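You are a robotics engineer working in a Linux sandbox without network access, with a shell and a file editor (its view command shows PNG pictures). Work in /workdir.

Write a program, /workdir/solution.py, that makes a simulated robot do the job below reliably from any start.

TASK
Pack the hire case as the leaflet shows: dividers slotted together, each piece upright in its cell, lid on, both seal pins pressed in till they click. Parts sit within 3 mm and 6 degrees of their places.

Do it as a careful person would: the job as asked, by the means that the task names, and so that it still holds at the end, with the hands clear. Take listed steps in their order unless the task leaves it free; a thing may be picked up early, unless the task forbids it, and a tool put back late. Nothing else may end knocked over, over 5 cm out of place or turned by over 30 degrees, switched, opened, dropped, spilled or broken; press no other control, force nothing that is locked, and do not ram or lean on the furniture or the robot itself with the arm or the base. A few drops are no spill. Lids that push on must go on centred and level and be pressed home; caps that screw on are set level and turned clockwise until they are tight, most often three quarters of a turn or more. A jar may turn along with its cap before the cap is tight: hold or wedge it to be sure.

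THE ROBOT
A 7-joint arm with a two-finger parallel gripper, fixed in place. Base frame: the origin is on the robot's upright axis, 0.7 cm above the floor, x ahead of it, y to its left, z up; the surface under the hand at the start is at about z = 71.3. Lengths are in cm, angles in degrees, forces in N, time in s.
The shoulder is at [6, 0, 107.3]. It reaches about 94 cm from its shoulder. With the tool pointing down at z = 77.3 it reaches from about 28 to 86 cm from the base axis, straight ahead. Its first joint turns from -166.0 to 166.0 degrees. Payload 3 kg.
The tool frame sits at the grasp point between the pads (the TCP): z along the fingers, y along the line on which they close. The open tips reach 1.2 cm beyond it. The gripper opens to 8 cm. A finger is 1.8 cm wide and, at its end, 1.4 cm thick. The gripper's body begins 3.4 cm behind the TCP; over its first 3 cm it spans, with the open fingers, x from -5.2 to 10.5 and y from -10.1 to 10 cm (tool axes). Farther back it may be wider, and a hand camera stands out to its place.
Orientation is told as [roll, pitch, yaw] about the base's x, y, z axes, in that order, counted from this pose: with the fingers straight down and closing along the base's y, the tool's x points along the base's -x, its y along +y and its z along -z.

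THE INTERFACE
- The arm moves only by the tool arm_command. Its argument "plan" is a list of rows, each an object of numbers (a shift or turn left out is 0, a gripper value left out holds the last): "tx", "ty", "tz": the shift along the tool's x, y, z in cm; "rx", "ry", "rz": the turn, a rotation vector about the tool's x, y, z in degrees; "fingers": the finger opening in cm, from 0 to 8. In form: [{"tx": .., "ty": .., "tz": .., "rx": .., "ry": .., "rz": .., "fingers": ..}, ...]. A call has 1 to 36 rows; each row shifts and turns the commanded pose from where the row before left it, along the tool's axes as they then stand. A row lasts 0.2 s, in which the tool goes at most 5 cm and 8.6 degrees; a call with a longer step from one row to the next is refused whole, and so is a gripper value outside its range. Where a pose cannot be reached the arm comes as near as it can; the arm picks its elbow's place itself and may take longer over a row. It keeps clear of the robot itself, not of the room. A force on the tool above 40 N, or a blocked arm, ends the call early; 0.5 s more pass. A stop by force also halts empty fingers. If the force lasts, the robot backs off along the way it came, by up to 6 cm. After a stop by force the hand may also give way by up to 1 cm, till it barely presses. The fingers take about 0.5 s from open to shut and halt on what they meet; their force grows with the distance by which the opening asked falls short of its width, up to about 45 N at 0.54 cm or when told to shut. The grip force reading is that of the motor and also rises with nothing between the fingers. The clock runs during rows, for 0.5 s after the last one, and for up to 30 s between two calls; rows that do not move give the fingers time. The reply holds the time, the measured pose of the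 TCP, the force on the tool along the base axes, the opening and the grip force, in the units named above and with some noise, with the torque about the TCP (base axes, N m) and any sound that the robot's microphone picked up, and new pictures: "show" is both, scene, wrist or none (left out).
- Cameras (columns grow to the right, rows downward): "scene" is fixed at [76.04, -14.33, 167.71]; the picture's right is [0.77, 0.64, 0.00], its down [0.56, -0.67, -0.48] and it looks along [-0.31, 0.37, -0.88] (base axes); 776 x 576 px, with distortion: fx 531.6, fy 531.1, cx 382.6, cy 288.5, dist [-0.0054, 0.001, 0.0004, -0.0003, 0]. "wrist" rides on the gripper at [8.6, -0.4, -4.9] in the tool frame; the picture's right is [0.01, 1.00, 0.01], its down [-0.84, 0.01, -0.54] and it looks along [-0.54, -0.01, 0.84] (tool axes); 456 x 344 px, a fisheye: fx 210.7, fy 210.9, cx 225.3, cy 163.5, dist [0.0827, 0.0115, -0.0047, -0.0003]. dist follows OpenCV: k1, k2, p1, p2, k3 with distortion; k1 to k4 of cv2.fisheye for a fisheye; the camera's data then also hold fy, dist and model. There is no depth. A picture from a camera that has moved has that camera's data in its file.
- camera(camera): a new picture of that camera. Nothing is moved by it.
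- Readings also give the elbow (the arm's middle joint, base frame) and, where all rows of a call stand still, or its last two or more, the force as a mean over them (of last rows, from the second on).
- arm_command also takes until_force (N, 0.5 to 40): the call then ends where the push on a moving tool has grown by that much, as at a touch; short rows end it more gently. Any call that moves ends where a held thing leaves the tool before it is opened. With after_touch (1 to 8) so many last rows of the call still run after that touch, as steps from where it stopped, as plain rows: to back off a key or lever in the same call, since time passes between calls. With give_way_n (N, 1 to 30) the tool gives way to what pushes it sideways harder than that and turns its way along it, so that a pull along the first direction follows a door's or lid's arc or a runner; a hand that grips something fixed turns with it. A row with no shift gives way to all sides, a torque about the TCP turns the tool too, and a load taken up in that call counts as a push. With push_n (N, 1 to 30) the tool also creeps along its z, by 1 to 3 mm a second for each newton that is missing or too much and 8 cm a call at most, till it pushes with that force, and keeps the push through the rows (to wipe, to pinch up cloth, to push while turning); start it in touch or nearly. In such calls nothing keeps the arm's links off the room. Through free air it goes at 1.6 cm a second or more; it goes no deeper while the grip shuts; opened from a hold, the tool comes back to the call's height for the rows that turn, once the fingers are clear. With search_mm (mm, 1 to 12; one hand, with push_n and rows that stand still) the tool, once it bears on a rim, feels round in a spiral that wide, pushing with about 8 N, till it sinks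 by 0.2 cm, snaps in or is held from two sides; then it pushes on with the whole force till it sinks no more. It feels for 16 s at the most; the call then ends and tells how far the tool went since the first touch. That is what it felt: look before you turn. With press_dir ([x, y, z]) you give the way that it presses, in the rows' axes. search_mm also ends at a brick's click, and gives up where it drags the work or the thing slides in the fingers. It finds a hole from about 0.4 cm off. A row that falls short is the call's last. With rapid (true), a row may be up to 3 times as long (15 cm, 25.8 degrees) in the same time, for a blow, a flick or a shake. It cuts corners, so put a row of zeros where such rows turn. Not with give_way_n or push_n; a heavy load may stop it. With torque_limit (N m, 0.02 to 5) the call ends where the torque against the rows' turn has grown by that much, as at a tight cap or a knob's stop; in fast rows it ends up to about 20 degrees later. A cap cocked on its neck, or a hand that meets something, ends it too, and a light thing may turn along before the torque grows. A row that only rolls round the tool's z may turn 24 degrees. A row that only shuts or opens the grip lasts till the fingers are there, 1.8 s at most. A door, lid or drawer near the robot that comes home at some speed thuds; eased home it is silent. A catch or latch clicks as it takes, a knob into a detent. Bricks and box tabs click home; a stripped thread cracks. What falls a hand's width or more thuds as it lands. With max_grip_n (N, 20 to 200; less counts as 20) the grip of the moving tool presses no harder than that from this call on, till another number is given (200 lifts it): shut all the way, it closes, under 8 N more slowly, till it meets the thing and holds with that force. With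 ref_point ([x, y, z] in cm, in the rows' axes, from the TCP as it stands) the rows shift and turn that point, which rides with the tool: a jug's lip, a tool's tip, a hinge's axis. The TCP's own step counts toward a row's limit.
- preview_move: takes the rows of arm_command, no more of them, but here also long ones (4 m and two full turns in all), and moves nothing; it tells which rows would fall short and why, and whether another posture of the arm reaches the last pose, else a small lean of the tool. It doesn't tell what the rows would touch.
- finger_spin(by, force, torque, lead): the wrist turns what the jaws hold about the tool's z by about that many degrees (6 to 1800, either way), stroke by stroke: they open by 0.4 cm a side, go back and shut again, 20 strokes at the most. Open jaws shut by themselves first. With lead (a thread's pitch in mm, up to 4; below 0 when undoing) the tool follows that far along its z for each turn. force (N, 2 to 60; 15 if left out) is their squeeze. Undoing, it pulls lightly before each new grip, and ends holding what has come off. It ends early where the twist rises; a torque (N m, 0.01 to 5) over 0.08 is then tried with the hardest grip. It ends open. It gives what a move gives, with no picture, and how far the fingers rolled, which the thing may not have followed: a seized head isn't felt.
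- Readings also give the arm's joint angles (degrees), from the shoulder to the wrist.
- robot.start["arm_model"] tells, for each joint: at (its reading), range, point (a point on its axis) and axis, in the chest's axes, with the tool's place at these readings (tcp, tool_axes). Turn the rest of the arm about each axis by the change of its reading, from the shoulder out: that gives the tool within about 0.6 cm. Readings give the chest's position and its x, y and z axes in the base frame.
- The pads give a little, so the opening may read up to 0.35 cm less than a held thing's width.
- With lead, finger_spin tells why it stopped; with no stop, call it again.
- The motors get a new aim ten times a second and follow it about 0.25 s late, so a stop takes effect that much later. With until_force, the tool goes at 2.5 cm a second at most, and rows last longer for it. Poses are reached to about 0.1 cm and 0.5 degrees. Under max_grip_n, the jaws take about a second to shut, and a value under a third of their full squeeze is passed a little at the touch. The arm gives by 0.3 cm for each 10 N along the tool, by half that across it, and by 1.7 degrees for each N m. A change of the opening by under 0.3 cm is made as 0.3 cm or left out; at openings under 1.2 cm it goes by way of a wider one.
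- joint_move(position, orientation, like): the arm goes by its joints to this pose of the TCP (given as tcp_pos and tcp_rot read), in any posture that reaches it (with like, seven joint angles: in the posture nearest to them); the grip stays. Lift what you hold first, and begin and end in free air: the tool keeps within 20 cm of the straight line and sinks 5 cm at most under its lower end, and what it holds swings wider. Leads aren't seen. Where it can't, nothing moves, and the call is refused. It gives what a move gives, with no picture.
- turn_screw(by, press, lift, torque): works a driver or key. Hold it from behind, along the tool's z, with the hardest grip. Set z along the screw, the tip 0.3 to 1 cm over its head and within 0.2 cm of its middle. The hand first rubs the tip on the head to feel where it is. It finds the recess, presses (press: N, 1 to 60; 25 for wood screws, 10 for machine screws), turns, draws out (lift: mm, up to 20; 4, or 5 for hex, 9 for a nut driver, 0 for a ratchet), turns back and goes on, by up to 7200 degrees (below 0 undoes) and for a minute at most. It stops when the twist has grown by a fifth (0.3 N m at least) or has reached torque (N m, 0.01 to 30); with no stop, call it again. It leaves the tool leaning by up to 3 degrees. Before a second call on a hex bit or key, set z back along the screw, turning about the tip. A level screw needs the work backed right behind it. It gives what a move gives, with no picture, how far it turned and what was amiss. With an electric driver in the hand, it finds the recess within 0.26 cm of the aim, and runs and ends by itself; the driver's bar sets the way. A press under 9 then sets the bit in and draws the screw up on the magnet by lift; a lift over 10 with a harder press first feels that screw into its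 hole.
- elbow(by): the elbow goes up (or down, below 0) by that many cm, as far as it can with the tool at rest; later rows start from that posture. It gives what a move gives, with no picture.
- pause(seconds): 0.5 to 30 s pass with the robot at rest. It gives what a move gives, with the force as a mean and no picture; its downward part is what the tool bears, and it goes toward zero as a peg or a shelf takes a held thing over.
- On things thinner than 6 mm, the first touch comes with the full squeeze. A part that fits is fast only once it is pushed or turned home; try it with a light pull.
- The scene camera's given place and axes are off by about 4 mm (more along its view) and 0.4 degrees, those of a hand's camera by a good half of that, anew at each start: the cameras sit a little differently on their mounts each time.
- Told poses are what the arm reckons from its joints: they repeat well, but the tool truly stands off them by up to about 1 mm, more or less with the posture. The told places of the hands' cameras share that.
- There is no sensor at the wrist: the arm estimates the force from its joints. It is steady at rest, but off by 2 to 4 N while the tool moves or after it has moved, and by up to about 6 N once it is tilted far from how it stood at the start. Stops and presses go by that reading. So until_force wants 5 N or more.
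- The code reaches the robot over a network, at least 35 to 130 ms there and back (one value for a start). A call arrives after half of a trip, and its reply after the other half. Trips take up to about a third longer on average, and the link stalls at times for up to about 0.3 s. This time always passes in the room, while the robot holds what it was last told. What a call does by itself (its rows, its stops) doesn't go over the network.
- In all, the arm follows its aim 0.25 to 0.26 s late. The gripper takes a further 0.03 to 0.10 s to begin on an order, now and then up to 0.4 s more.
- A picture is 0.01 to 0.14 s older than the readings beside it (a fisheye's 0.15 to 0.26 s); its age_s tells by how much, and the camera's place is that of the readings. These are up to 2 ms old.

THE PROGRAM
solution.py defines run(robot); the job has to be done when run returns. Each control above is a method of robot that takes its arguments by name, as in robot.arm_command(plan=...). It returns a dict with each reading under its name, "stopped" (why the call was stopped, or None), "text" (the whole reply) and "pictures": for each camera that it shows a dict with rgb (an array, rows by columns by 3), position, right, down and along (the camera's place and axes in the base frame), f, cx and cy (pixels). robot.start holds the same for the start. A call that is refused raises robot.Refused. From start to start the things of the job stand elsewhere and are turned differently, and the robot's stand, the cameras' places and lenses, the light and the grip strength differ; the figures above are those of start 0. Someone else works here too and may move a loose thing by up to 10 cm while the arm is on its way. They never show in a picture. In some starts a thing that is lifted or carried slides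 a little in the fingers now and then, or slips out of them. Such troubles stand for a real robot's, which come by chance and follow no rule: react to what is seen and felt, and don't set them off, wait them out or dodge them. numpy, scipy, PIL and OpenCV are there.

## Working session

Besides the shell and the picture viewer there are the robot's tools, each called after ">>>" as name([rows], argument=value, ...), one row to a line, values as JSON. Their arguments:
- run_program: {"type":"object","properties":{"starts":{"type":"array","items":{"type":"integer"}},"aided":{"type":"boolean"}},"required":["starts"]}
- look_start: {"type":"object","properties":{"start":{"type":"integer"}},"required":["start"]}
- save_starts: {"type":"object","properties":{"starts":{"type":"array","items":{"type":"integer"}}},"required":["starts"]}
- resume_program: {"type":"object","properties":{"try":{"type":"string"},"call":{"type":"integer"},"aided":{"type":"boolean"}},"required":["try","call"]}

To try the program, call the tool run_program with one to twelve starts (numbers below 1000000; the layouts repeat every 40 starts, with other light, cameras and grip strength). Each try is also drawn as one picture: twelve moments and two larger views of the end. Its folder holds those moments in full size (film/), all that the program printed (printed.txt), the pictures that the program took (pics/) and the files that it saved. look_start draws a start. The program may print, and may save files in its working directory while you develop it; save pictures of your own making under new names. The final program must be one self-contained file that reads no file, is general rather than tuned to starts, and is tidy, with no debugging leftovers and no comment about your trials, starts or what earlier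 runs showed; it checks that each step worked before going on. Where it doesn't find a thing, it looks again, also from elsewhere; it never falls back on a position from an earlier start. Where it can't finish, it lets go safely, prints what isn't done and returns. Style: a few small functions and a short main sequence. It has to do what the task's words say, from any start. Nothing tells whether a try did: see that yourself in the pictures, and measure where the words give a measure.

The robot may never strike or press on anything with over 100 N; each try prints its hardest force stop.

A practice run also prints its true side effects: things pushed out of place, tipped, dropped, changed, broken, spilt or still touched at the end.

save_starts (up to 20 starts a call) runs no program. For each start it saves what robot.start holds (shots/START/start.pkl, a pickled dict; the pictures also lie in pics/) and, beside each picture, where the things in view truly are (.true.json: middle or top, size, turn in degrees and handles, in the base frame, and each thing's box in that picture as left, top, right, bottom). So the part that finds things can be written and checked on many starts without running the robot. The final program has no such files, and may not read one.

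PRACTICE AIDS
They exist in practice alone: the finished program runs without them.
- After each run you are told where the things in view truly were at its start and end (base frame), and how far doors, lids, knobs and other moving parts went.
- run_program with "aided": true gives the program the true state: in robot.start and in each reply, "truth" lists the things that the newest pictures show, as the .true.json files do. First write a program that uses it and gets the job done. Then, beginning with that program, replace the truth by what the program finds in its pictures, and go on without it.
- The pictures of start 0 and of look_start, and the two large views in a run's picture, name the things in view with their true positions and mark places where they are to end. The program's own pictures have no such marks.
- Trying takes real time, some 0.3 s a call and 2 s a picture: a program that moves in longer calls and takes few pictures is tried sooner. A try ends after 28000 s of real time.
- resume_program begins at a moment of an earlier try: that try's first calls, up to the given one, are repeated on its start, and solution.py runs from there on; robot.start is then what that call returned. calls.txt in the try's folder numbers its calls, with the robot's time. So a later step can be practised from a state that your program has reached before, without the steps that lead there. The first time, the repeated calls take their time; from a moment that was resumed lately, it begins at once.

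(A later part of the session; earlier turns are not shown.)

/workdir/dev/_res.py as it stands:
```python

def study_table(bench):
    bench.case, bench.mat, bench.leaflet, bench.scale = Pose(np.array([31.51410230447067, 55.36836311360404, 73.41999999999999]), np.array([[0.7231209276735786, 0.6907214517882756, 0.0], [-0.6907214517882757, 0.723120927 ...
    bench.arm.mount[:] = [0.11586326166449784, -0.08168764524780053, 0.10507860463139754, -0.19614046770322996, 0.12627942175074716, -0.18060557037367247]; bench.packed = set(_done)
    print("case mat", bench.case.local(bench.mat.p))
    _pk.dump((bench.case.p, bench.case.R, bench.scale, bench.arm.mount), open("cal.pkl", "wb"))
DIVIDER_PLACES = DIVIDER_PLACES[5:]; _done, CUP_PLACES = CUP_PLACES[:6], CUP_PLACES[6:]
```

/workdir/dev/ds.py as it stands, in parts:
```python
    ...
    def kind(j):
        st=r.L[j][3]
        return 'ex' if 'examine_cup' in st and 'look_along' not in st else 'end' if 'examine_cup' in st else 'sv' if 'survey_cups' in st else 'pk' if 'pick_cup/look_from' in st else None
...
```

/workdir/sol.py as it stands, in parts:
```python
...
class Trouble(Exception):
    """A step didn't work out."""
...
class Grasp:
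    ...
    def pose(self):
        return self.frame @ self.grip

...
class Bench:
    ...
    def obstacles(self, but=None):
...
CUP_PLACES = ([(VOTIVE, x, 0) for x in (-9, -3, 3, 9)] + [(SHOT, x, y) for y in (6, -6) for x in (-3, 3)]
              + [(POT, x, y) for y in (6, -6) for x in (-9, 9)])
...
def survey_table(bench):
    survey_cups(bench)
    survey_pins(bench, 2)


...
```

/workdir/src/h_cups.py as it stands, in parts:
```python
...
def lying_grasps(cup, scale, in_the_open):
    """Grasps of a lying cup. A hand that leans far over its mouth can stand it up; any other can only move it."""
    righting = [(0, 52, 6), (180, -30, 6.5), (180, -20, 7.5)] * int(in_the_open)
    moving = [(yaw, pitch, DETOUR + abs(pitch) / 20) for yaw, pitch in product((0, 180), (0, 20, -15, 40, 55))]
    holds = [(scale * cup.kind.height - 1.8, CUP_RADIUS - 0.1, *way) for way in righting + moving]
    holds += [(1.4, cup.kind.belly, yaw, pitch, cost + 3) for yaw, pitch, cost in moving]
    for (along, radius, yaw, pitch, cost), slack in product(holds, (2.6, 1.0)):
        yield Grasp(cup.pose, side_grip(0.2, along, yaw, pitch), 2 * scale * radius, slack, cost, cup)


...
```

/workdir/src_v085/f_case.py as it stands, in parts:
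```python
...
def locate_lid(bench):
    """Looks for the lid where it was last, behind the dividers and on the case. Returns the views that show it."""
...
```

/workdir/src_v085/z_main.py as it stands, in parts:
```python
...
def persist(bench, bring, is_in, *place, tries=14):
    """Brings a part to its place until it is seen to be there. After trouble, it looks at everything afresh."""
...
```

```bash
cd /workdir && python3 dev/res.py 086_start312 5 3 && cat > dev/_x.py <<'E'

def pack_dividers(bench): pass
def pack_cups(bench):
    survey_table(bench)
    persist(bench, bring_cup, cup_is_in, *CUP_PLACES[0])
    raise Trouble("this test ends here")
_study = study_table
def study_table(bench):
    _study(bench); locate_lid(bench)
_choose_cup = choose_cup
def choose_cup(bench, kind):
    try:
        return _choose_cup(bench, kind)
    finally:
        _pk.dump(([(c.kind.name, c.pose.p, c.pose.R) for c in bench.cups], bench.obstacles()), open("state%d.pkl" % len(_LOG), "wb"))
LIMIT = 130
E
dev/mk.sh dev/_res.py dev/_pic.py dev/_x.py dev/harness.py; cat src/z_main.py src/f_case.py | head -150
```

```text
# ---------------------------------------------------------------- the job

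def persist(bench, bring, is_in, *place, tries=14):
    """Brings a part to its place until it is seen to be there. After trouble, it looks at everything afresh."""
    trouble = None
    for _ in range(tries):
        try:
            if trouble:
                bench.let_go()
            else:
                bring(bench, *place)
            if is_in(bench, *place):
                return bench.tried.clear()
            trouble = None
        except Trouble as error:
            print("TROUBLE", error)  #D
            trouble = bench.last_trouble = error
        bench.cups = []
    raise Trouble(bench.last_trouble)


def withdraw(bench):
    """Leaves the hand empty and clear of the work. What it can't put back, it sets down where it is."""
    for attempt in range(5):
        with suppress(Trouble):
            if attempt > 1 and bench.held and bench.arm.sink(bench.load().p[2] - bench.mat.p[2] + 2, 8, 0.5):
                bench.release()
            bench.let_go()
            return bench.go(bench.above(bench.arm.aim, 25))


def run(robot):
    bench = Bench(robot)
    steps = {"finding the parts": study_table, "dividers": pack_dividers, "pieces": pack_cups,
             "lid": close_case, "seal pins": seal_case}
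    try:
        for name, step in list(steps.items()):
            step(bench)
            del steps[name]
        print("The case is packed and sealed.")
    except Exception as trouble:
        print(_tb.format_exc()) if not isinstance(trouble, Trouble) else 0  #D
        print(f"Stopped because {trouble}. Not done: {', '.join(steps)}.")
    if bench.mat:
        withdraw(bench)


# ---------------------------------------------------------------- step 1: the table

MOUNT_DOUBT = (0.2, 0.2, 0.3, 0.3, 0.3, 0.3)


def locate_mat(bench):
    """Finds the mat in the scene camera's picture or, failing that, in views from the hand."""
    arm = bench.arm
    scene = View(arm.robot.camera(camera="scene")["pictures"]["scene"])
    views = [scene]
    for azimuth in (60, 20, -20, -60):
        bench.mat = spot_mat(views, ROUGH_WORK_HEIGHT)
        if bench.mat:
            return scene
        high = from_polar([azimuth, 50, ROUGH_WORK_HEIGHT + 40, 0, 0, 0])
        arm.follow(arm.route(high, high.p[2]) + [high] * 2, show="wrist")
        views.append(arm.view())
    raise Trouble("the mat isn't to be seen")


def fit_case(views, near):
    """The case's pose and scale, or None. A good fit also sets the hand camera's mount right."""
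    for rise in (0, 1.5, -1.5):
        guess = spot_case(views, near.shifted(rise * Z))
        fit = refine(views, guess, case_model(1), (1, 1, 2, 0, 0, 3, 0.04, *MOUNT_DOUBT), (8, 8, 5, 3, 2))
        print("case", fit.pose.p, fit.growth, fit.support, views[0].mount)  #D
        if fit.support > 0.6:
            return fit
        views[0].mount[:] = 0
    return None


def measure_case(bench):
    """Measures the case from all sides, and the mat and the leaflet with it. Returns the views of the case."""
    scene = locate_mat(bench)
    for aside in (0, -20, 10):
        views = [bench.look_at(bench.mat.p, 40, aside, 12)]
        rough = spot_case(views, bench.mat)
        behind = [scene, *views] + [bench.look_at(bench.mat([12 * side, 26, 8]), 40, 25 * side, 40) for side in (1, -1)]
        bench.leaflet = find_leaflet(behind, bench.mat)
        for distance, yaw, slant in ((27, -90, 5), (24, 0, 20), (27, 90, 5), (24, 170, 20)):
            views.append(bench.look_at(rough([0, 0, 4]), distance, yaw + aside, slant))
        if fit := fit_case(views, rough):
            bench.case, bench.scale = fit.pose, fit.growth
            bench.mat = fit_mat(views, bench.mat, bench.case, bench.scale)
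            bench.leaflet = find_leaflet(behind, bench.mat)
            return views + [bench.look_at(fit.pose([13 * side, 0, 4]), 15, -90 * side) for side in (-1, 1)]
        bench.mat = spot_mat([scene, *views], ROUGH_WORK_HEIGHT) or bench.mat
    raise Trouble("the case isn't to be seen")


def locate_lid(bench):
    """Looks for the lid where it was last, behind the dividers and on the case. Returns the views that show it."""
    spots = [bench.store([x, y, 0]) for x, y in ((-2, 18), (-10, 26), (6, 8))] + [bench.at(0, 0, LEDGE[2]).p]
    for spot in ([bench.lid.p] if bench.lid else []) + spots:
        views = [bench.look_at(spot + 4 * Z, distance, yaw) for distance, yaw in ((32, 70), (26, 0))]
        fit = find_lid(views, spot, bench.scale)
        print("lid", bench.case.local(fit.pose.p), round(wrap(fit.pose.yaw - bench.case.yaw, 180)), round(lean(fit.pose), 1), round(fit.support, 2))  #D
        if fit.support > 0.5:
            bench.lid = fit.pose
            return views
    raise Trouble("the lid isn't to be seen")


def feel_floor(bench):
    """Touches the case's floor. Returns how much higher it is than it looked."""
    arm = bench.arm
    bench.go(Pose(bench.case([0, 0, 8]), hand(outward(bench.case.p))), fingers=0)
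    if arm.sink(5.5, step=0.5) or not arm.sink(2.5, step=0.12):
        raise Trouble("the case's floor isn't where it seemed to be")
    rise = arm.pose.p[2] - TIP - FLOOR - bench.case.p[2]
    print("floor", rise, arm.reply["ft_force"])  #D
    arm.shift(7 * Z, 1.5)
    return rise


def study_table(bench):
    """Finds everything on the table, and sets the measures right by a touch once nothing can roll off."""
    views = measure_case(bench)
    survey_table(bench)
    secure_pins(bench)
    rise = feel_floor(bench) * Z
    doubt = (0.3, 0.3, 0, 0, 0, 1, 0.01, *MOUNT_DOUBT)
    fit = refine(views, bench.case.shifted(rise), case_model(bench.scale), doubt, (3, 2, 2))
    bench.case, bench.mat, bench.scale = fit.pose, bench.mat.shifted(rise), bench.scale * fit.growth
    print("case", bench.case.p, bench.scale, fit.support, bench.arm.mount, "mat", bench.case.local(bench.mat.p), "leaflet", bench.case.local(bench.leaflet.p))  #D
    _pk.dump((bench.case.p, bench.case.R, bench.scale, bench.arm.mount), open("cal.pkl", "wb")); _pk.dump((bench.mat.p, bench.mat.R, bench.leaflet.p, bench.leaflet.R), open("cal2.pkl", "wb"))  #D
```

>>> resume_program(try="085_start312", call=348)

```text
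start 312: the program ran to its end; ended at 1472 s after 116 calls; force stops 0; side effects: none; picture: runs/087_start312/film.png
truly, at the start (base frame, cm): long divider middle [19.7, 64.4, 74.6], turned 136.0 degrees; long divider middle [21.6, 66.4, 74.6], turned 136.0 degrees; short divider middle [14.3, 58.7, 74.6], turned 136.0 degrees; short divider middle [15.0, 61.9, 74.6], turned 130.0 degrees; short divider middle [19.2, 61.8, 74.6], turned 133.0 degrees; shot glass middle [41.2, 28.6, 75.4], turned -147.0 degrees; shot glass middle [74.7, 15.1, 75.3], turned -92.0 degrees; shot glass middle [44.1, 36.0, 75.7], turned -155.0 degrees; shot glass middle [87.7, 29.2, 75.4], turned -144.0 degrees; votive glass middle [70.4, 41.1, 75.6], turned 102.0 degrees; votive glass middle [69.2, 10.9, 75.4], turned 140.0 degrees; votive glass middle [59.1, 23.7, 75.6], turned -170.0 degrees; votive glass middle [68.3, 35.5, 75.6], turned 68.0 degrees; sauce pot middle [79.0, 20.9, 75.2], turned -52.0 degrees; sauce pot middle [56.1, 14.0, 75.2], turned 35.0 degrees; sauce pot middle [74.2, 24.7, 75.5], turned -53.0 degrees
truly, at the end (base frame, cm): long divider middle [48.2, 49.4, 75.0], turned 137.0 degrees; long divider middle [52.4, 53.8, 75.0], turned 137.0 degrees; short divider middle [54.8, 47.5, 75.0], turned 47.0 degrees; short divider middle [45.9, 55.8, 75.0], turned 46.0 degrees; short divider middle [50.3, 51.7, 75.0], turned 47.0 degrees; shot glass middle [41.1, 28.6, 75.4], turned -146.0 degrees; shot glass middle [74.7, 15.1, 75.3], turned -92.0 degrees; shot glass middle [44.1, 36.0, 75.7], turned -155.0 degrees; shot glass middle [87.7, 29.2, 75.4], turned -144.0 degrees; votive glass middle [57.0, 45.3, 75.9], turned 114.0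 degrees; votive glass middle [52.5, 49.6, 75.9], turned -22.0 degrees; votive glass middle [48.2, 53.7, 75.9], turned -137.0 degrees; votive glass middle [43.6, 57.9, 75.9], turned 85.0 degrees; sauce pot middle [79.0, 20.9, 75.2], turned -52.0 degrees; sauce pot middle [56.1, 14.0, 75.2], turned 35.0 degrees; sauce pot middle [74.2, 24.7, 75.5], turned -53.0 degrees
cpu 22 calls 117 pics 49
```

```bash
cd /workdir; cut -c1-260 runs/087_start312/out.txt
```

```text
[1] case mat [-2.84 -4.44  0.  ]
[3] lid [-29.19   2.71  -0.17] 0 0.8 0.83
[13]   examined votive glass [16.58  3.82] 0 0.29 [(0, 44, 0.19), (91, 179, 0.71), (39, -30, 0.19)]
[15]   ends [20.49  3.99  2.56] 93 179 0.63
[18]   examined shot glass [42.15  9.34] 9 0.31 [(10, 0, 0.51), (170, 180, 0.65), (92, -169, 0.25)]
[18] cups [('vo', 20.5, 4.0, 93, 0.63), ('sa', 30.2, -22.8, 12, 0.78), ('sa', 35.5, 7.2, 0, 0.77), ('sa', 35.9, -3.1, 0, 0.72), ('sa', 41.3, -2.5, 14, 0.7), ('sh', 6.4, -15.8, 0, 0.59), ('sh', 9.2, -22.6, 12, 0.55), ('sh', 43.1, -9.7, 0, 0.52), ('sh', 43.3, 9.
[21] pin [-10.31   0.35   1.01] 162 90 0.44
[23] pin [-3.27  1.27  1.01] 155 90 0.35
[25] pin [ 0.5  -0.13  1.01] -67 90 0.31
[28] pin [ 17.52 -15.8    1.01] 0 90 1.0
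[30] pin [ 17.45 -25.08   0.41] -20 90 0.98
[32] votive glass [20.49  3.99  2.56] 93 grasp [ 74. 102.  -3.  -1.] 2.6 relook [ 0.1  -0.16] 0.81
[37]   aside [-13.59 -13.08   2.2 ] [ 65.  57.  75. 132.  -0.  -0.]
[42]   down [ 0.35  0.06 -0.01] [-0.15  0.01  0.1 ] 4.26
[48]   examined votive glass [-15.09 -15.67] 90 0.63 [(0, 44, 0.19), (88, 60, 0.7), (35, 61, 0.22)]
[50]   ends [-16.73 -18.35   2.32] 91 59 0.7
[52] votive glass [-16.73 -18.35   2.32] 91 grasp [ 56. 131.   1.   0.] 2.6 relook [-0.01 -0.  ] 0.77
[57]   aside [32.53 -8.37  2.2 ] [ 24.  65.  75. -67.  -0.  -0.]
[63]   down [ 0.09  0.   -0.02] [-0.25  0.15 -0.2 ] 4.26
[69]   examined votive glass [29.53 -8.36] 90 0.7 [(0, 44, 0.18), (92, -180, 0.77), (37, 11, 0.21)]
[71]   ends [32.6  -8.3   2.33] 92 180 0.77
[73] votive glass [32.6  -8.3   2.33] 92 grasp [ 65. 113. -50. -21.] 2.6 relook [ 0.02 -0.08] 0.61
[78]   aside [ 29.62 -12.02   0.  ] [ 22.  62.  77. -95. -38.   4.]
[84]   down [-0.02  0.07 -0.11] [0.16 0.07 0.32] 4.26
[90]   examined votive glass [ 29.62 -12.02] 0 0.77 [(0, 44, 0.78), (90, 71, 0.25), (29, 166, 0.33)]
[92] votive glass [ 29.75 -12.19   0.  ] 0 grasp [62. 39.  0. -0.] 2.6 relook [-0.03 -0.04] 0.89
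[101]   down [ 0.01 -0.06 -0.23] [-0.01 -0.22 -0.06] 4.29
[104]   track [ 0.07 -0.21  0.  ] 0.25 0.99
[104]   seen [-0.06  0.15] 1.0 0.96
[112]   down [ 0.05 -0.   -0.32] [-0.1   0.   -0.02] 4.26
[115]   seen [0.01 0.01] 1.0 0.95
[115] Stopped because this test ends here. Not done: pieces, lid, seal pins.
cpu 22 calls 117 pics 49
```

View /workdir/runs/087_start312/film.png

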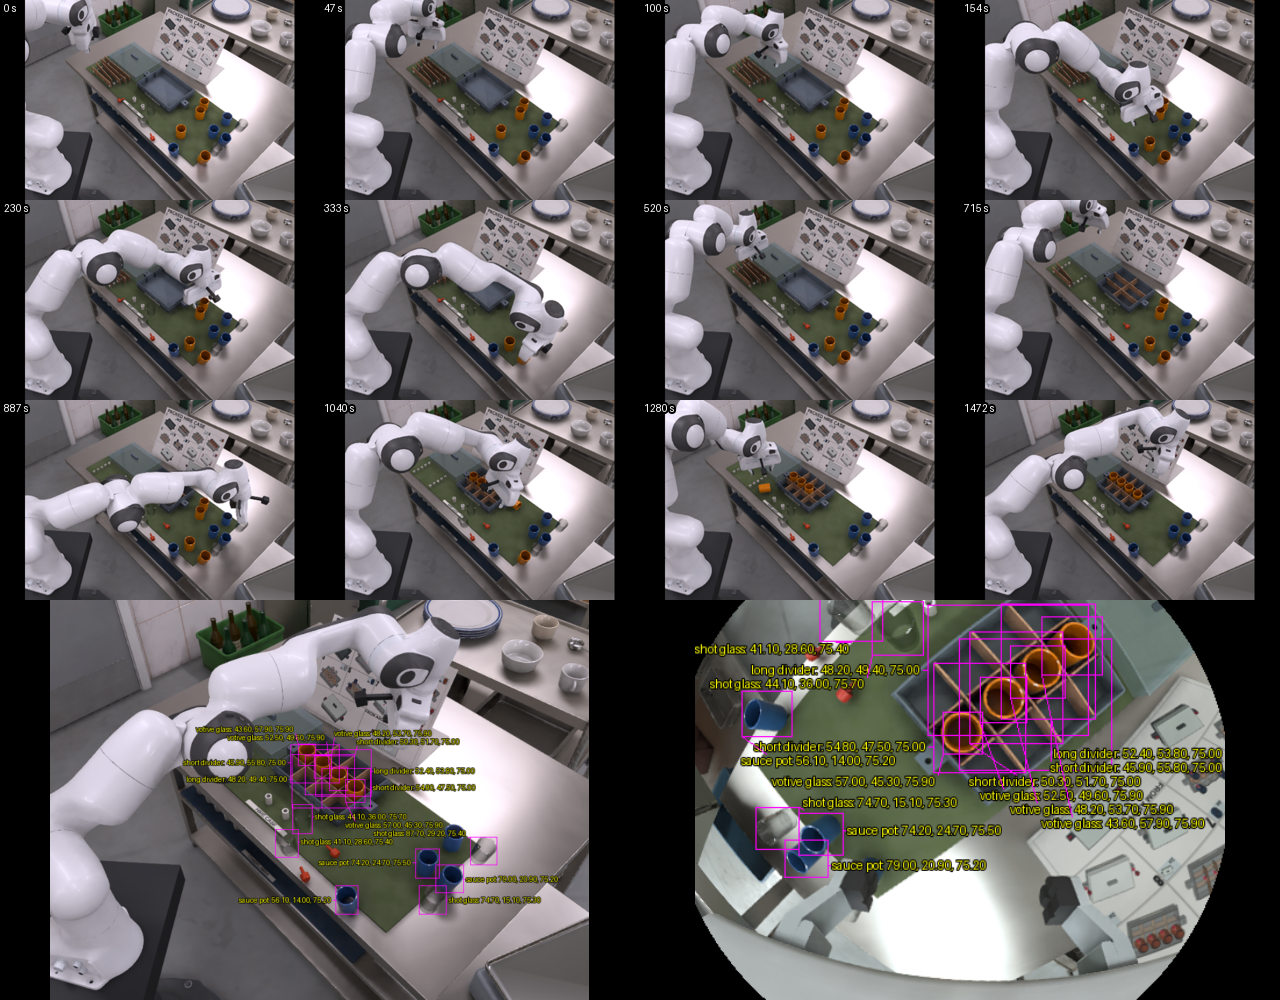

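```bash
cd /workdir && python3 - <<'E'
p='src/h_cups.py'; s=open(p).read()
old='''    """Grasps of a lying cup. A hand that leans far over its mouth can stand it up; any other can only move it."""'''
new='''    """Grasps near the ends of a lying cup. A hand that leans far over its mouth can stand it up, any other moves it."""'''
assert old in s; open(p,'w').write(s.replace(old,new))
E
dev/mk.sh && python3 dev/final.py && cp dev/final_solution.py solution.py && cp solution.py dev/final_088.py && rm -rf src_v088 && cp -r src src_v088; diff dev/final_085.py solution.py; awk 'length>120' solution.py | wc -l; grep -n "#D\|_pk\|open(\|truth" solution.py; wc -l solution.py
```

```text
unused var differs {'zoom'}
unused var feature {'shown'}
2517 lines; over 120: 0 prints: 2
2073c2073
<     """Grasps of a lying cup. A hand that leans far over its mouth can stand it up; any other can only move it."""
---
>     """Grasps near the ends of a lying cup. A hand that leans far over its mouth can stand it up, any other moves it."""
2076,2078c2076,2079
<     for (yaw, pitch, cost), slack in product(righting + moving, (2.6, 1.0)):
<         grip = side_grip(0.2, scale * cup.kind.height - 1.8, yaw, pitch)
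<         yield Grasp(cup.pose, grip, 2 * scale * (CUP_RADIUS - 0.1), slack, cost, cup)
---
>     holds = [(scale * cup.kind.height - 1.8, CUP_RADIUS - 0.1, *way) for way in righting + moving]
>     holds += [(1.4, cup.kind.belly, yaw, pitch, cost + 3) for yaw, pitch, cost in moving]
>     for (along, radius, yaw, pitch, cost), slack in product(holds, (2.6, 1.0)):
>         yield Grasp(cup.pose, side_grip(0.2, along, yaw, pitch), 2 * scale * radius, slack, cost, cup)
0
2517 solution.py
```

>>> run_program(starts=[325,326,327,328,329,330,331,332,333,334,335,336])

```text
start 325: the program ran to its end; ended at 1316 s after 529 calls; force stops 0; side effects: none; picture: runs/088_start325/film.png
truly, at the start (base frame, cm): long divider middle [17.5, 59.8, 74.5], turned 136.0 degrees; long divider middle [19.3, 61.7, 74.5], turned 136.0 degrees; short divider middle [13.8, 52.0, 74.5], turned 130.0 degrees; short divider middle [13.8, 56.0, 74.5], turned -50.0 degrees; short divider middle [14.9, 59.2, 74.5], turned 133.0 degrees; shot glass middle [63.1, 34.7, 75.6], turned -172.0 degrees; shot glass middle [41.4, 25.1, 75.6], turned 41.0 degrees; shot glass middle [69.4, 42.7, 75.6], turned -135.0 degrees; shot glass middle [77.9, 17.8, 75.0], turned 139.0 degrees; votive glass middle [28.9, 36.2, 75.5], turned 45.0 degrees; votive glass middle [65.9, 24.5, 75.5], turned -29.0 degrees; votive glass middle [74.3, 36.5, 75.5], turned 157.0 degrees; votive glass middle [84.1, 28.1, 75.5], turned -85.0 degrees; sauce pot middle [66.0, 9.1, 75.4], turned 144.0 degrees; sauce pot middle [68.7, 17.6, 75.4], turned -39.0 degrees; sauce pot middle [74.3, 23.1, 75.4], turned 67.0 degrees
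truly, at the end (base frame, cm): long divider middle [49.7, 49.1, 74.9], turned 136.0 degrees; long divider middle [45.5, 44.8, 74.9], turned 136.0 degrees; short divider middle [43.4, 51.2, 74.9], turned 46.0 degrees; short divider middle [51.9, 42.8, 74.9], turned -134.0 degrees; short divider middle [47.7, 47.0, 74.9], turned 46.0 degrees; shot glass middle [49.7, 53.2, 75.9], turned -156.0 degrees; shot glass middle [41.2, 44.7, 75.9], turned 57.0 degrees; shot glass middle [54.1, 49.2, 75.9], turned -119.0 degrees; shot glass middle [45.6, 40.5, 75.9], turned 140.0 degrees; votive glass middle [45.5, 49.0, 75.8], turned 31.0 degrees; votive glass middle [49.8, 44.8, 75.8], turned 2.0 degrees; votive glass middle [41.1, 53.2, 75.8], turned 173.0 degrees; votive glass middle [54.1, 40.6, 75.8], turned -54.0 degrees; sauce pot middle [50.0, 36.3, 75.8], turned 174.0 degrees; sauce pot middle [45.3, 57.5, 75.8], turned -8.0 degrees; sauce pot middle [37.0, 48.9, 75.8], turned 99.0 degrees
The case is packed and sealed.

start 326: the program ran to its end; ended at 1477 s after 578 calls; force stops 0; side effects: none; picture: runs/088_start326/film.png
truly, at the start (base frame, cm): long divider middle [7.5, 49.3, 74.0], turned 138.0 degrees; long divider middle [9.3, 51.3, 74.0], turned 138.0 degrees; short divider middle [0.7, 43.0, 74.0], turned 137.0 degrees; short divider middle [3.9, 45.3, 74.0], turned 138.0 degrees; short divider middle [5.7, 47.3, 74.0], turned 138.0 degrees; shot glass middle [41.4, 4.0, 74.8], turned -110.0 degrees; shot glass middle [55.4, 5.9, 75.1], turned -141.0 degrees; shot glass middle [70.3, 21.8, 75.1], turned 105.0 degrees; shot glass middle [58.5, 30.4, 75.1], turned 174.0 degrees; votive glass middle [59.6, -3.6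, 74.7], turned 58.0 degrees; votive glass middle [29.3, 19.8, 75.0], turned 11.0 degrees; votive glass middle [68.7, 10.3, 75.0], turned -4.0 degrees; votive glass middle [36.9, 13.7, 75.0], turned 72.0 degrees; sauce pot middle [70.1, 28.9, 74.6], turned -170.0 degrees; sauce pot middle [48.2, -1.7, 74.7], turned 64.0 degrees; sauce pot middle [54.9, 21.9, 74.9], turned -122.0 degrees
truly, at the end (base frame, cm): long divider middle [41.0, 39.7, 74.4], turned 138.0 degrees; long divider middle [36.9, 35.1, 74.4], turned 138.0 degrees; short divider middle [38.9, 37.4, 74.4], turned 48.0 degrees; short divider middle [34.3, 41.5, 74.4], turned 48.0 degrees; short divider middle [43.6, 33.3, 74.4], turned 49.0 degrees; shot glass middle [37.1, 30.7, 75.5], turned -63.0 degrees; shot glass middle [32.5, 34.8, 75.5], turned -92.0 degrees; shot glass middle [45.3, 40.0, 75.5], turned 138.0 degrees; shot glass middle [40.6, 44.0, 75.5], turned -167.0 degrees; votive glass middle [41.1, 35.3, 75.4], turned -179.0 degrees; votive glass middle [45.9, 31.2, 75.4], turned 14.0 degrees; votive glass middle [36.6, 39.3, 75.4], turned 59.0 degrees; votive glass middle [32.0, 43.5, 75.4], turned 90.0 degrees; sauce pot middle [49.9, 35.8, 75.3], turned -153.0 degrees; sauce pot middle [41.7, 26.5, 75.3], turned 114.0 degrees; sauce pot middle [27.8, 38.9, 75.3], turned -104.0 degrees
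The case is packed and sealed.

start 327: the program ran to its end; ended at 3043 s after 792 calls; force stops 0; side effects: none; picture: runs/088_start327/film.png
truly, at the start (base frame, cm): long divider middle [21.1, 47.0, 73.7], turned 131.0 degrees; long divider middle [24.5, 47.5, 73.7], turned 138.0 degrees; short divider middle [14.5, 42.6, 73.7], turned 131.0 degrees; short divider middle [17.2, 43.6, 73.7], turned 131.0 degrees; short divider middle [17.8, 46.3, 73.7], turned 135.0 degrees; shot glass middle [58.9, -9.2, 74.8], turned 27.0 degrees; shot glass middle [39.0, 14.4, 74.8], turned -95.0 degrees; shot glass middle [63.7, 17.3, 74.8], turned -55.0 degrees; shot glass middle [73.6, 27.5, 74.5], turned -119.0 degrees; votive glass middle [69.5, 3.9, 74.7], turned -163.0 degrees; votive glass middle [82.8, 9.4, 74.7], turned -173.0 degrees; votive glass middle [50.1, 5.1, 74.7], turned -59.0 degrees; votive glass middle [76.9, 5.5, 74.7], turned -146.0 degrees; sauce pot middle [59.0, 6.6, 74.6], turned 38.0 degrees; sauce pot middle [71.3, -5.6, 74.3], turned 39.0 degrees; sauce pot middle [73.5, 16.2, 74.6], turned -69.0 degrees
truly, at the end (base frame, cm): long divider middle [52.6, 33.4, 74.1], turned 131.0 degrees; long divider middle [47.9, 29.6, 74.1], turned 131.0 degrees; short divider middle [50.2, 31.5, 74.1], turned 39.0 degrees; short divider middle [46.3, 36.0, 74.1], turned 41.0 degrees; short divider middle [54.2, 26.9, 74.1], turned 41.0 degrees; shot glass middle [56.9, 33.2, 75.2], turned 83.0 degrees; shot glass middle [43.8, 29.7, 75.2], turned -84.0 degrees; shot glass middle [52.9, 37.8, 75.2], turned -28.0 degrees; shot glass middle [48.0, 25.0, 76.5], turned -84.0 degrees; votive glass middle [44.3, 38.3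, 75.1], turned -117.0 degrees; votive glass middle [56.2, 23.7, 75.1], turned -119.0 degrees; votive glass middle [51.3, 29.4, 75.1], turned -34.0 degrees; votive glass middle [48.2, 33.8, 75.1], turned -105.0 degrees; sauce pot middle [59.0, 6.6, 74.6], turned 38.0 degrees; sauce pot middle [71.3, -5.6, 74.3], turned 39.0 degrees; sauce pot middle [73.5, 16.2, 74.6], turned -69.0 degrees
Stopped because the shot glass is held only by its edge. Not done: pieces, lid, seal pins.

start 328: the program ran to its end; ended at 1616 s after 645 calls; force stops 0; side effects: none; picture: runs/088_start328/film.png
truly, at the start (base frame, cm): long divider middle [16.3, 61.4, 75.1], turned 141.0 degrees; long divider middle [17.9, 63.3, 75.1], turned 141.0 degrees; short divider middle [11.7, 55.5, 75.1], turned 141.0 degrees; short divider middle [13.2, 57.4, 75.1], turned 141.0 degrees; short divider middle [14.8, 59.4, 75.1], turned 141.0 degrees; shot glass middle [82.1, 41.5, 75.9], turned 156.0 degrees; shot glass middle [57.2, 36.5, 76.2], turned -169.0 degrees; shot glass middle [52.5, 30.8, 76.2], turned 18.0 degrees; shot glass middle [65.8, 44.2, 76.2], turned -33.0 degrees; votive glass middle [56.5, 19.2, 76.1], turned -96.0 degrees; votive glass middle [72.8, 17.0, 75.5], turned -58.0 degrees; votive glass middle [72.7, 34.1, 76.1], turned -106.0 degrees; votive glass middle [87.0, 35.1, 75.5], turned -166.0 degrees; sauce pot middle [65.9, 9.4, 75.4], turned -100.0 degrees; sauce pot middle [61.3, 29.3, 76.0], turned 73.0 degrees; sauce pot middle [74.9, 27.9, 76.0], turned 35.0 degrees
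truly, at the end (base frame, cm): long divider middle [48.2, 54.0, 75.5], turned 142.0 degrees; long divider middle [44.6, 49.5, 75.5], turned 142.0 degrees; short divider middle [46.4, 51.7, 75.5], turned 52.0 degrees; short divider middle [41.9, 55.3, 75.5], turned 52.0 degrees; short divider middle [50.9, 48.2, 75.5], turned 52.0 degrees; shot glass middle [45.1, 45.4, 76.5], turned 74.0 degrees; shot glass middle [52.2, 54.4, 76.5], turned -152.0 degrees; shot glass middle [47.7, 58.1, 76.5], turned 39.0 degrees; shot glass middle [40.4, 49.0, 76.5], turned -15.0 degrees; votive glass middle [48.7, 49.9, 76.4], turned -61.0 degrees; votive glass middle [39.5, 57.1, 76.4], turned -20.0 degrees; votive glass middle [44.1, 53.5, 76.4], turned -84.0 degrees; votive glass middle [53.1, 46.4, 76.4], turned 111.0 degrees; sauce pot middle [36.0, 52.5, 76.4], turned 43.0 degrees; sauce pot middle [43.1, 61.7, 76.4], turned 95.0 degrees; sauce pot middle [56.8, 50.9, 76.4], turned 73.0 degrees
The case is packed and sealed.

start 329: the program ran to its end; ended at 1923 s after 685 calls; force stops 0; side effects: hc pin1 on the floor; picture: runs/088_start329/film.png
truly, at the start (base frame, cm): long divider middle [25.9, 57.0, 73.7], turned 139.0 degrees; long divider middle [27.5, 59.0, 73.7], turned 139.0 degrees; short divider middle [19.2, 51.5, 73.7], turned -29.0 degrees; short divider middle [22.5, 53.2, 73.7], turned 139.0 degrees; short divider middle [23.3, 56.7, 73.7], turned 136.0 degrees; shot glass middle [67.1, 14.6, 74.8], turned -169.0 degrees; shot glass middle [80.5, 24.1, 74.8], turned 109.0 degrees; shot glass middle [61.0, 10.8, 74.5], turned 131.0 degrees; shot glass middle [66.7, 55.4, 74.5], turned 122.0 degrees; votive glass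 middle [71.7, 9.2, 74.7], turned 46.0 degrees; votive glass middle [73.9, 37.7, 74.7], turned 61.0 degrees; votive glass middle [54.7, 16.4, 74.4], turned 41.0 degrees; votive glass middle [71.4, 24.3, 74.7], turned 158.0 degrees; sauce pot middle [53.6, 27.9, 74.6], turned 167.0 degrees; sauce pot middle [45.2, 35.9, 74.6], turned -49.0 degrees; sauce pot middle [85.5, 15.4, 74.0], turned -51.0 degrees
truly, at the end (base frame, cm): long divider middle [54.3, 43.6, 74.1], turned 139.0 degrees; long divider middle [58.2, 48.0, 74.1], turned 139.0 degrees; short divider middle [51.8, 49.7, 74.1], turned -131.0 degrees; short divider middle [60.7, 41.9, 74.1], turned 49.0 degrees; short divider middle [56.3, 45.8, 74.1], turned 49.0 degrees; shot glass middle [50.0, 43.3, 75.2], turned -165.0 degrees; shot glass middle [57.8, 52.2, 75.2], turned 143.0 degrees; shot glass middle [62.4, 48.3, 75.2], turned 162.0 degrees; shot glass middle [54.4, 39.3, 75.2], turned 35.0 degrees; votive glass middle [62.9, 39.9, 75.1], turned 50.0 degrees; votive glass middle [49.5, 51.6, 75.1], turned 80.0 degrees; votive glass middle [58.4, 43.7, 75.1], turned 60.0 degrees; votive glass middle [54.0, 47.7, 75.1], turned -168.0 degrees; sauce pot middle [53.4, 56.2, 75.0], turned -174.0 degrees; sauce pot middle [66.8, 44.4, 75.0], turned -46.0 degrees; sauce pot middle [58.9, 35.4, 75.0], turned -2.0 degrees
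Stopped because no loose pin is to be seen. Not done: seal pins.

start 330: the program ran to its end; ended at 1429 s after 561 calls; force stops 0; side effects: none; picture: runs/088_start330/film.png
truly, at the start (base frame, cm): long divider middle [20.4, 48.9, 74.0], turned 138.0 degrees; long divider middle [21.3, 50.5, 74.0], turned 138.0 degrees; short divider middle [14.1, 42.5, 74.0], turned 138.0 degrees; short divider middle [15.9, 44.5, 74.0], turned 138.0 degrees; short divider middle [17.7, 46.5, 74.0], turned 138.0 degrees; shot glass middle [66.5, 10.2, 75.1], turned 67.0 degrees; shot glass middle [62.5, 16.4, 75.1], turned 167.0 degrees; shot glass middle [83.8, 19.6, 75.1], turned -19.0 degrees; shot glass middle [60.3, 48.4, 74.8], turned -98.0 degrees; votive glass middle [52.8, 7.8, 75.0], turned -138.0 degrees; votive glass middle [65.8, 1.4, 75.0], turned 179.0 degrees; votive glass middle [73.2, 8.2, 75.0], turned -58.0 degrees; votive glass middle [68.3, 22.4, 75.0], turned 57.0 degrees; sauce pot middle [69.5, -2.5, 74.9], turned 162.0 degrees; sauce pot middle [81.8, 7.0, 74.7], turned -53.0 degrees; sauce pot middle [76.0, 33.3, 74.7], turned -26.0 degrees
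truly, at the end (base frame, cm): long divider middle [49.0, 34.3, 74.4], turned 138.0 degrees; long divider middle [53.1, 38.9, 74.4], turned 138.0 degrees; short divider middle [51.0, 36.6, 74.4], turned 48.0 degrees; short divider middle [46.5, 40.7, 74.4], turned 48.0 degrees; short divider middle [55.8, 32.5, 74.4], turned 49.0 degrees; shot glass middle [44.7, 33.9, 75.5], turned 100.0 degrees; shot glass middle [57.6, 39.2, 75.5], turned -174.0 degrees; shot glass middle [49.2, 29.8, 75.5], turned 15.0 degrees; shot glass middle [52.9, 43.3, 75.5], turned -96.0 degrees; votive glass middle [48.8, 38.8, 75.4], turned -109.0 degrees; votive glass middle [58.0, 30.5, 75.4], turned 167.0 degrees; votive glass middle [53.5, 34.5, 75.4], turned 5.0 degrees; votive glass middle [44.1, 42.8, 75.4], turned 91.0 degrees; sauce pot middle [48.3, 47.3, 75.3], turned -154.0 degrees; sauce pot middle [53.9, 25.7, 75.3], turned 56.0 degrees; sauce pot middle [40.0, 38.2, 75.3], turned 8.0 degrees
The case is packed and sealed.

start 331: the program ran to its end; ended at 1320 s after 532 calls; force stops 0; side effects: none; picture: runs/088_start331/film.png
truly, at the start (base frame, cm): long divider middle [0.0, 69.1, 75.4], turned 130.0 degrees; long divider middle [2.4, 70.2, 75.4], turned 136.0 degrees; short divider middle [-6.9, 62.9, 75.4], turned 135.0 degrees; short divider middle [-3.1, 64.4, 75.4], turned -38.0 degrees; short divider middle [-1.3, 66.3, 75.4], turned 136.0 degrees; shot glass middle [7.3, 48.5, 76.5], turned -28.0 degrees; shot glass middle [26.4, 32.4, 76.5], turned -114.0 degrees; shot glass middle [58.6, 21.9, 76.2], turned 69.0 degrees; shot glass middle [64.7, 35.5, 76.5], turned -144.0 degrees; votive glass middle [33.8, 28.2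, 76.4], turned -80.0 degrees; votive glass middle [48.2, 44.1, 76.4], turned -127.0 degrees; votive glass middle [50.2, 19.9, 76.4], turned -112.0 degrees; votive glass middle [59.7, 31.8, 76.4], turned 85.0 degrees; sauce pot middle [53.7, 47.4, 76.3], turned 31.0 degrees; sauce pot middle [41.1, 14.2, 76.1], turned 24.0 degrees; sauce pot middle [62.3, 42.6, 76.3], turned 14.0 degrees
truly, at the end (base frame, cm): long divider middle [33.4, 57.2, 75.8], turned 137.0 degrees; long divider middle [29.2, 52.7, 75.8], turned 137.0 degrees; short divider middle [31.3, 54.9, 75.8], turned 47.0 degrees; short divider middle [26.9, 59.1, 75.8], turned -133.0 degrees; short divider middle [35.8, 50.8, 75.8], turned 47.0 degrees; shot glass middle [37.7, 57.2, 76.9], turned -71.0 degrees; shot glass middle [24.8, 52.5, 76.9], turned -127.0 degrees; shot glass middle [29.3, 48.2, 76.9], turned -169.0 degrees; shot glass middle [33.3, 61.5, 76.9], turned -127.0 degrees; votive glass middle [24.6, 61.3, 76.8], turned -78.0 degrees; votive glass middle [38.1, 48.5, 76.8], turned -110.0 degrees; votive glass middle [33.5, 52.8, 76.8], turned -95.0 degrees; votive glass middle [29.0, 57.0, 76.8], turned 102.0 degrees; sauce pot middle [28.9, 65.7, 76.7], turned 33.0 degrees; sauce pot middle [33.8, 44.0, 76.7], turned 57.0 degrees; sauce pot middle [20.4, 56.7, 76.7], turned 31.0 degrees
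The case is packed and sealed.

start 332: the program ran to its end; ended at 1473 s after 584 calls; force stops 0; side effects: none; picture: runs/088_start332/film.png
truly, at the start (base frame, cm): long divider middle [30.5, 53.8, 73.7], turned 132.0 degrees; long divider middle [32.5, 54.8, 73.7], turned 129.0 degrees; short divider middle [23.9, 49.9, 73.7], turned -52.0 degrees; short divider middle [26.6, 50.3, 73.7], turned 132.0 degrees; short divider middle [29.0, 50.9, 73.7], turned 129.0 degrees; shot glass middle [88.0, 28.9, 74.6], turned -138.0 degrees; shot glass middle [77.0, 5.5, 74.8], turned 114.0 degrees; shot glass middle [89.7, 20.3, 74.8], turned -114.0 degrees; shot glass middle [81.8, 15.6, 74.8], turned 160.0 degrees; votive glass middle [85.7, 9.0, 74.7], turned -144.0 degrees; votive glass middle [43.5, 27.1, 74.7], turned 25.0 degrees; votive glass middle [70.5, 12.1, 74.7], turned -149.0 degrees; votive glass middle [72.8, 22.8, 74.7], turned 110.0 degrees; sauce pot middle [53.4, 15.4, 74.6], turned -5.0 degrees; sauce pot middle [65.8, 7.1, 74.6], turned -76.0 degrees; sauce pot middle [62.5, 13.1, 74.6], turned 150.0 degrees
truly, at the end (base frame, cm): long divider middle [62.1, 40.6, 74.1], turned 132.0 degrees; long divider middle [57.6, 36.6, 74.1], turned 132.0 degrees; short divider middle [59.9, 38.6, 74.1], turned -138.0 degrees; short divider middle [55.9, 43.1, 74.1], turned 42.0 degrees; short divider middle [64.0, 34.1, 74.1], turned 42.0 degrees; shot glass middle [57.5, 32.2, 75.2], turned -52.0 degrees; shot glass middle [66.6, 40.3, 75.2], turned 155.0 degrees; shot glass middle [53.4, 36.7, 75.2], turned -71.0 degrees; shot glass middle [62.4, 44.8, 75.2], turned -172.0 degrees; votive glass middle [66.1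, 31.8, 75.1], turned -131.0 degrees; votive glass middle [57.9, 40.8, 75.1], turned 38.0 degrees; votive glass middle [62.0, 36.3, 75.1], turned -121.0 degrees; votive glass middle [53.8, 45.3, 75.1], turned 138.0 degrees; sauce pot middle [70.6, 35.9, 75.0], turned 22.0 degrees; sauce pot middle [61.5, 27.7, 75.0], turned -34.0 degrees; sauce pot middle [49.2, 41.2, 75.0], turned 162.0 degrees
The case is packed and sealed.

start 333: the program ran to its end; ended at 1418 s after 587 calls; force stops 0; side effects: none; picture: runs/088_start333/film.png
truly, at the start (base frame, cm): long divider middle [12.4, 67.1, 73.5], turned 140.0 degrees; long divider middle [14.1, 69.1, 73.5], turned 140.0 degrees; short divider middle [7.5, 61.3, 73.5], turned 140.0 degrees; short divider middle [9.2, 63.2, 73.5], turned 140.0 degrees; short divider middle [10.8, 65.2, 73.5], turned 140.0 degrees; shot glass middle [60.4, 21.7, 74.6], turned -47.0 degrees; shot glass middle [32.5, 35.8, 74.3], turned 94.0 degrees; shot glass middle [45.8, 72.7, 74.3], turned -108.0 degrees; shot glass middle [54.4, 30.2, 74.6], turned 50.0 degrees; votive glass middle [68.1, 21.2, 73.9], turned -135.0 degrees; votive glass middle [76.2, 46.8, 74.2], turned 5.0 degrees; votive glass middle [66.2, 40.4, 74.5], turned 158.0 degrees; votive glass middle [58.4, 62.0, 74.2], turned 41.0 degrees; sauce pot middle [41.6, 32.0, 74.4], turned -6.0 degrees; sauce pot middle [62.1, 14.5, 73.8], turned 134.0 degrees; sauce pot middle [65.3, 56.2, 74.1], turned 90.0 degrees
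truly, at the end (base frame, cm): long divider middle [44.6, 58.7, 73.9], turned 140.0 degrees; long divider middle [40.9, 54.2, 73.9], turned 140.0 degrees; short divider middle [42.8, 56.4, 73.9], turned 51.0 degrees; short divider middle [38.3, 60.2, 73.9], turned 50.0 degrees; short divider middle [47.3, 52.7, 73.9], turned 51.0 degrees; shot glass middle [48.8, 59.1, 74.9], turned -12.0 degrees; shot glass middle [36.7, 53.7, 74.9], turned 84.0 degrees; shot glass middle [41.3, 49.9, 74.9], turned 138.0 degrees; shot glass middle [44.3, 62.8, 74.9], turned 72.0 degrees; votive glass middle [36.1, 61.9, 74.8], turned -85.0 degrees; votive glass middle [49.6, 50.8, 74.8], turned -79.0 degrees; votive glass middle [40.6, 58.5, 74.8], turned 149.0 degrees; votive glass middle [45.1, 54.5, 74.8], turned -44.0 degrees; sauce pot middle [53.4, 55.4, 74.8], turned -1.0 degrees; sauce pot middle [39.8, 66.5, 74.8], turned 168.0 degrees; sauce pot middle [45.8, 46.2, 74.8], turned 109.0 degrees
The case is packed and sealed.

start 334: the program ran to its end; ended at 1398 s after 567 calls; force stops 0; side effects: none; picture: runs/088_start334/film.png
truly, at the start (base frame, cm): long divider middle [24.4, 43.7, 73.6], turned 130.0 degrees; long divider middle [27.1, 45.9, 73.6], turned 131.0 degrees; short divider middle [19.4, 39.3, 73.6], turned 131.0 degrees; short divider middle [22.0, 40.0, 73.6], turned 131.0 degrees; short divider middle [23.2, 42.6, 73.6], turned 131.0 degrees; shot glass middle [47.6, 14.8, 74.6], turned 76.0 degrees; shot glass middle [73.2, 18.8, 74.6], turned 20.0 degrees; shot glass middle [62.7, 12.2, 74.6], turned -101.0 degrees; shot glass middle [84.3, 14.8, 74.3], turned -23.0 degrees; votive glass middle [49.0, -0.5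, 74.3], turned 110.0 degrees; votive glass middle [58.4, 0.3, 74.5], turned 148.0 degrees; votive glass middle [46.6, 7.4, 74.5], turned -2.0 degrees; votive glass middle [73.0, 27.7, 74.3], turned 129.0 degrees; sauce pot middle [59.6, -9.1, 74.5], turned -180.0 degrees; sauce pot middle [81.3, -0.1, 74.2], turned -64.0 degrees; sauce pot middle [73.1, 5.3, 74.5], turned -67.0 degrees
truly, at the end (base frame, cm): long divider middle [50.9, 27.1, 74.0], turned 131.0 degrees; long divider middle [55.4, 30.9, 74.0], turned 131.0 degrees; short divider middle [53.2, 29.0, 74.0], turned 41.0 degrees; short divider middle [49.3, 33.4, 74.0], turned 41.0 degrees; short divider middle [57.0, 24.6, 74.0], turned 41.0 degrees; shot glass middle [46.9, 27.3, 75.0], turned 103.0 degrees; shot glass middle [55.8, 35.0, 75.0], turned 46.0 degrees; shot glass middle [59.5, 30.6, 75.0], turned -73.0 degrees; shot glass middle [50.7, 22.7, 75.0], turned 19.0 degrees; votive glass middle [51.2, 31.1, 74.9], turned 154.0 degrees; votive glass middle [47.4, 35.5, 74.9], turned -170.0 degrees; votive glass middle [55.2, 26.8, 74.9], turned 24.0 degrees; votive glass middle [58.9, 22.2, 74.9], turned 140.0 degrees; sauce pot middle [63.5, 26.1, 74.8], turned -123.0 degrees; sauce pot middle [42.9, 31.7, 74.8], turned 39.0 degrees; sauce pot middle [51.7, 39.5, 74.8], turned -27.0 degrees
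The case is packed and sealed.

start 335: the program ran to its end; ended at 1463 s after 578 calls; force stops 0; side effects: none; picture: runs/088_start335/film.png
truly, at the start (base frame, cm): long divider middle [3.5, 57.1, 75.2], turned 138.0 degrees; long divider middle [5.3, 59.1, 75.2], turned 138.0 degrees; short divider middle [-1.9, 51.1, 75.2], turned 138.0 degrees; short divider middle [-0.1, 53.1, 75.2], turned 138.0 degrees; short divider middle [1.7, 55.1, 75.2], turned -42.0 degrees; shot glass middle [62.8, 20.9, 76.3], turned -31.0 degrees; shot glass middle [58.4, 11.4, 76.3], turned 125.0 degrees; shot glass middle [51.9, 18.6, 76.3], turned -135.0 degrees; shot glass middle [41.9, 58.3, 76.0], turned 176.0 degrees; votive glass middle [29.5, 22.0, 76.2], turned 155.0 degrees; votive glass middle [46.4, 24.1, 76.2], turned -72.0 degrees; votive glass middle [35.6, 16.8, 76.2], turned 131.0 degrees; votive glass middle [48.2, 4.2, 76.2], turned -38.0 degrees; sauce pot middle [44.0, 10.6, 76.1], turned -140.0 degrees; sauce pot middle [70.4, 21.6, 75.9], turned -143.0 degrees; sauce pot middle [64.7, 34.8, 76.1], turned -116.0 degrees
truly, at the end (base frame, cm): long divider middle [36.9, 47.3, 75.6], turned 138.0 degrees; long divider middle [32.8, 42.7, 75.6], turned 138.0 degrees; short divider middle [34.8, 45.0, 75.6], turned 48.0 degrees; short divider middle [39.5, 40.9, 75.6], turned 48.0 degrees; short divider middle [30.3, 49.2, 75.6], turned -132.0 degrees; shot glass middle [41.3, 47.6, 76.7], turned 2.0 degrees; shot glass middle [36.7, 51.7, 76.7], turned 159.0 degrees; shot glass middle [28.5, 42.4, 76.7], turned -102.0 degrees; shot glass middle [33.0, 38.3, 76.7], turned 160.0 degrees; votive glass middle [41.7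, 38.8, 76.6], turned 162.0 degrees; votive glass middle [28.1, 51.2, 76.6], turned -64.0 degrees; votive glass middle [32.7, 47.1, 76.6], turned 133.0 degrees; votive glass middle [37.1, 42.9, 76.6], turned -20.0 degrees; sauce pot middle [32.1, 55.7, 76.5], turned -108.0 degrees; sauce pot middle [37.5, 34.2, 76.5], turned -12.0 degrees; sauce pot middle [45.8, 43.5, 76.5], turned -99.0 degrees
The case is packed and sealed.

start 336: the program ran to its end; ended at 1336 s after 542 calls; force stops 0; side effects: none; picture: runs/088_start336/film.png
truly, at the start (base frame, cm): long divider middle [23.2, 48.5, 74.9], turned 131.0 degrees; long divider middle [25.3, 49.3, 74.9], turned 134.0 degrees; short divider middle [17.4, 41.9, 74.9], turned -48.0 degrees; short divider middle [19.4, 45.2, 74.9], turned 131.0 degrees; short divider middle [21.3, 46.8, 74.9], turned 131.0 degrees; shot glass middle [76.7, 1.9, 75.6], turned -175.0 degrees; shot glass middle [34.5, 18.4, 75.6], turned -178.0 degrees; shot glass middle [50.5, -0.4, 75.6], turned -40.0 degrees; shot glass middle [74.0, 18.3, 75.9], turned -83.0 degrees; votive glass middle [66.8, -2.2, 75.8], turned 14.0 degrees; votive glass middle [52.8, 10.6, 75.8], turned 3.0 degrees; votive glass middle [65.0, 3.1, 75.8], turned 33.0 degrees; votive glass middle [65.4, 20.0, 75.8], turned -173.0 degrees; sauce pot middle [83.8, 5.6, 75.2], turned -111.0 degrees; sauce pot middle [58.3, -9.2, 75.2], turned -66.0 degrees; sauce pot middle [86.9, 13.1, 75.5], turned -48.0 degrees
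truly, at the end (base frame, cm): long divider middle [49.1, 31.6, 75.2], turned 131.0 degrees; long divider middle [53.4, 35.4, 75.2], turned 131.0 degrees; short divider middle [51.3, 33.6, 75.2], turned -139.0 degrees; short divider middle [47.5, 37.9, 75.2], turned 41.0 degrees; short divider middle [55.1, 29.1, 75.2], turned 41.0 degrees; shot glass middle [44.8, 31.8, 76.3], turned -134.0 degrees; shot glass middle [48.8, 27.5, 76.3], turned -166.0 degrees; shot glass middle [57.6, 35.2, 76.3], turned 2.0 degrees; shot glass middle [53.7, 39.5, 76.3], turned -56.0 degrees; votive glass middle [53.1, 31.4, 76.2], turned 55.0 degrees; votive glass middle [45.5, 40.1, 76.2], turned 29.0 degrees; votive glass middle [49.3, 35.7, 76.2], turned 45.0 degrees; votive glass middle [57.0, 26.9, 76.2], turned 168.0 degrees; sauce pot middle [61.4, 30.7, 76.1], turned -72.0 degrees; sauce pot middle [41.0, 36.2, 76.1], turned -10.0 degrees; sauce pot middle [52.5, 23.1, 76.1], turned 82.0 degrees
The case is packed and sealed.
```

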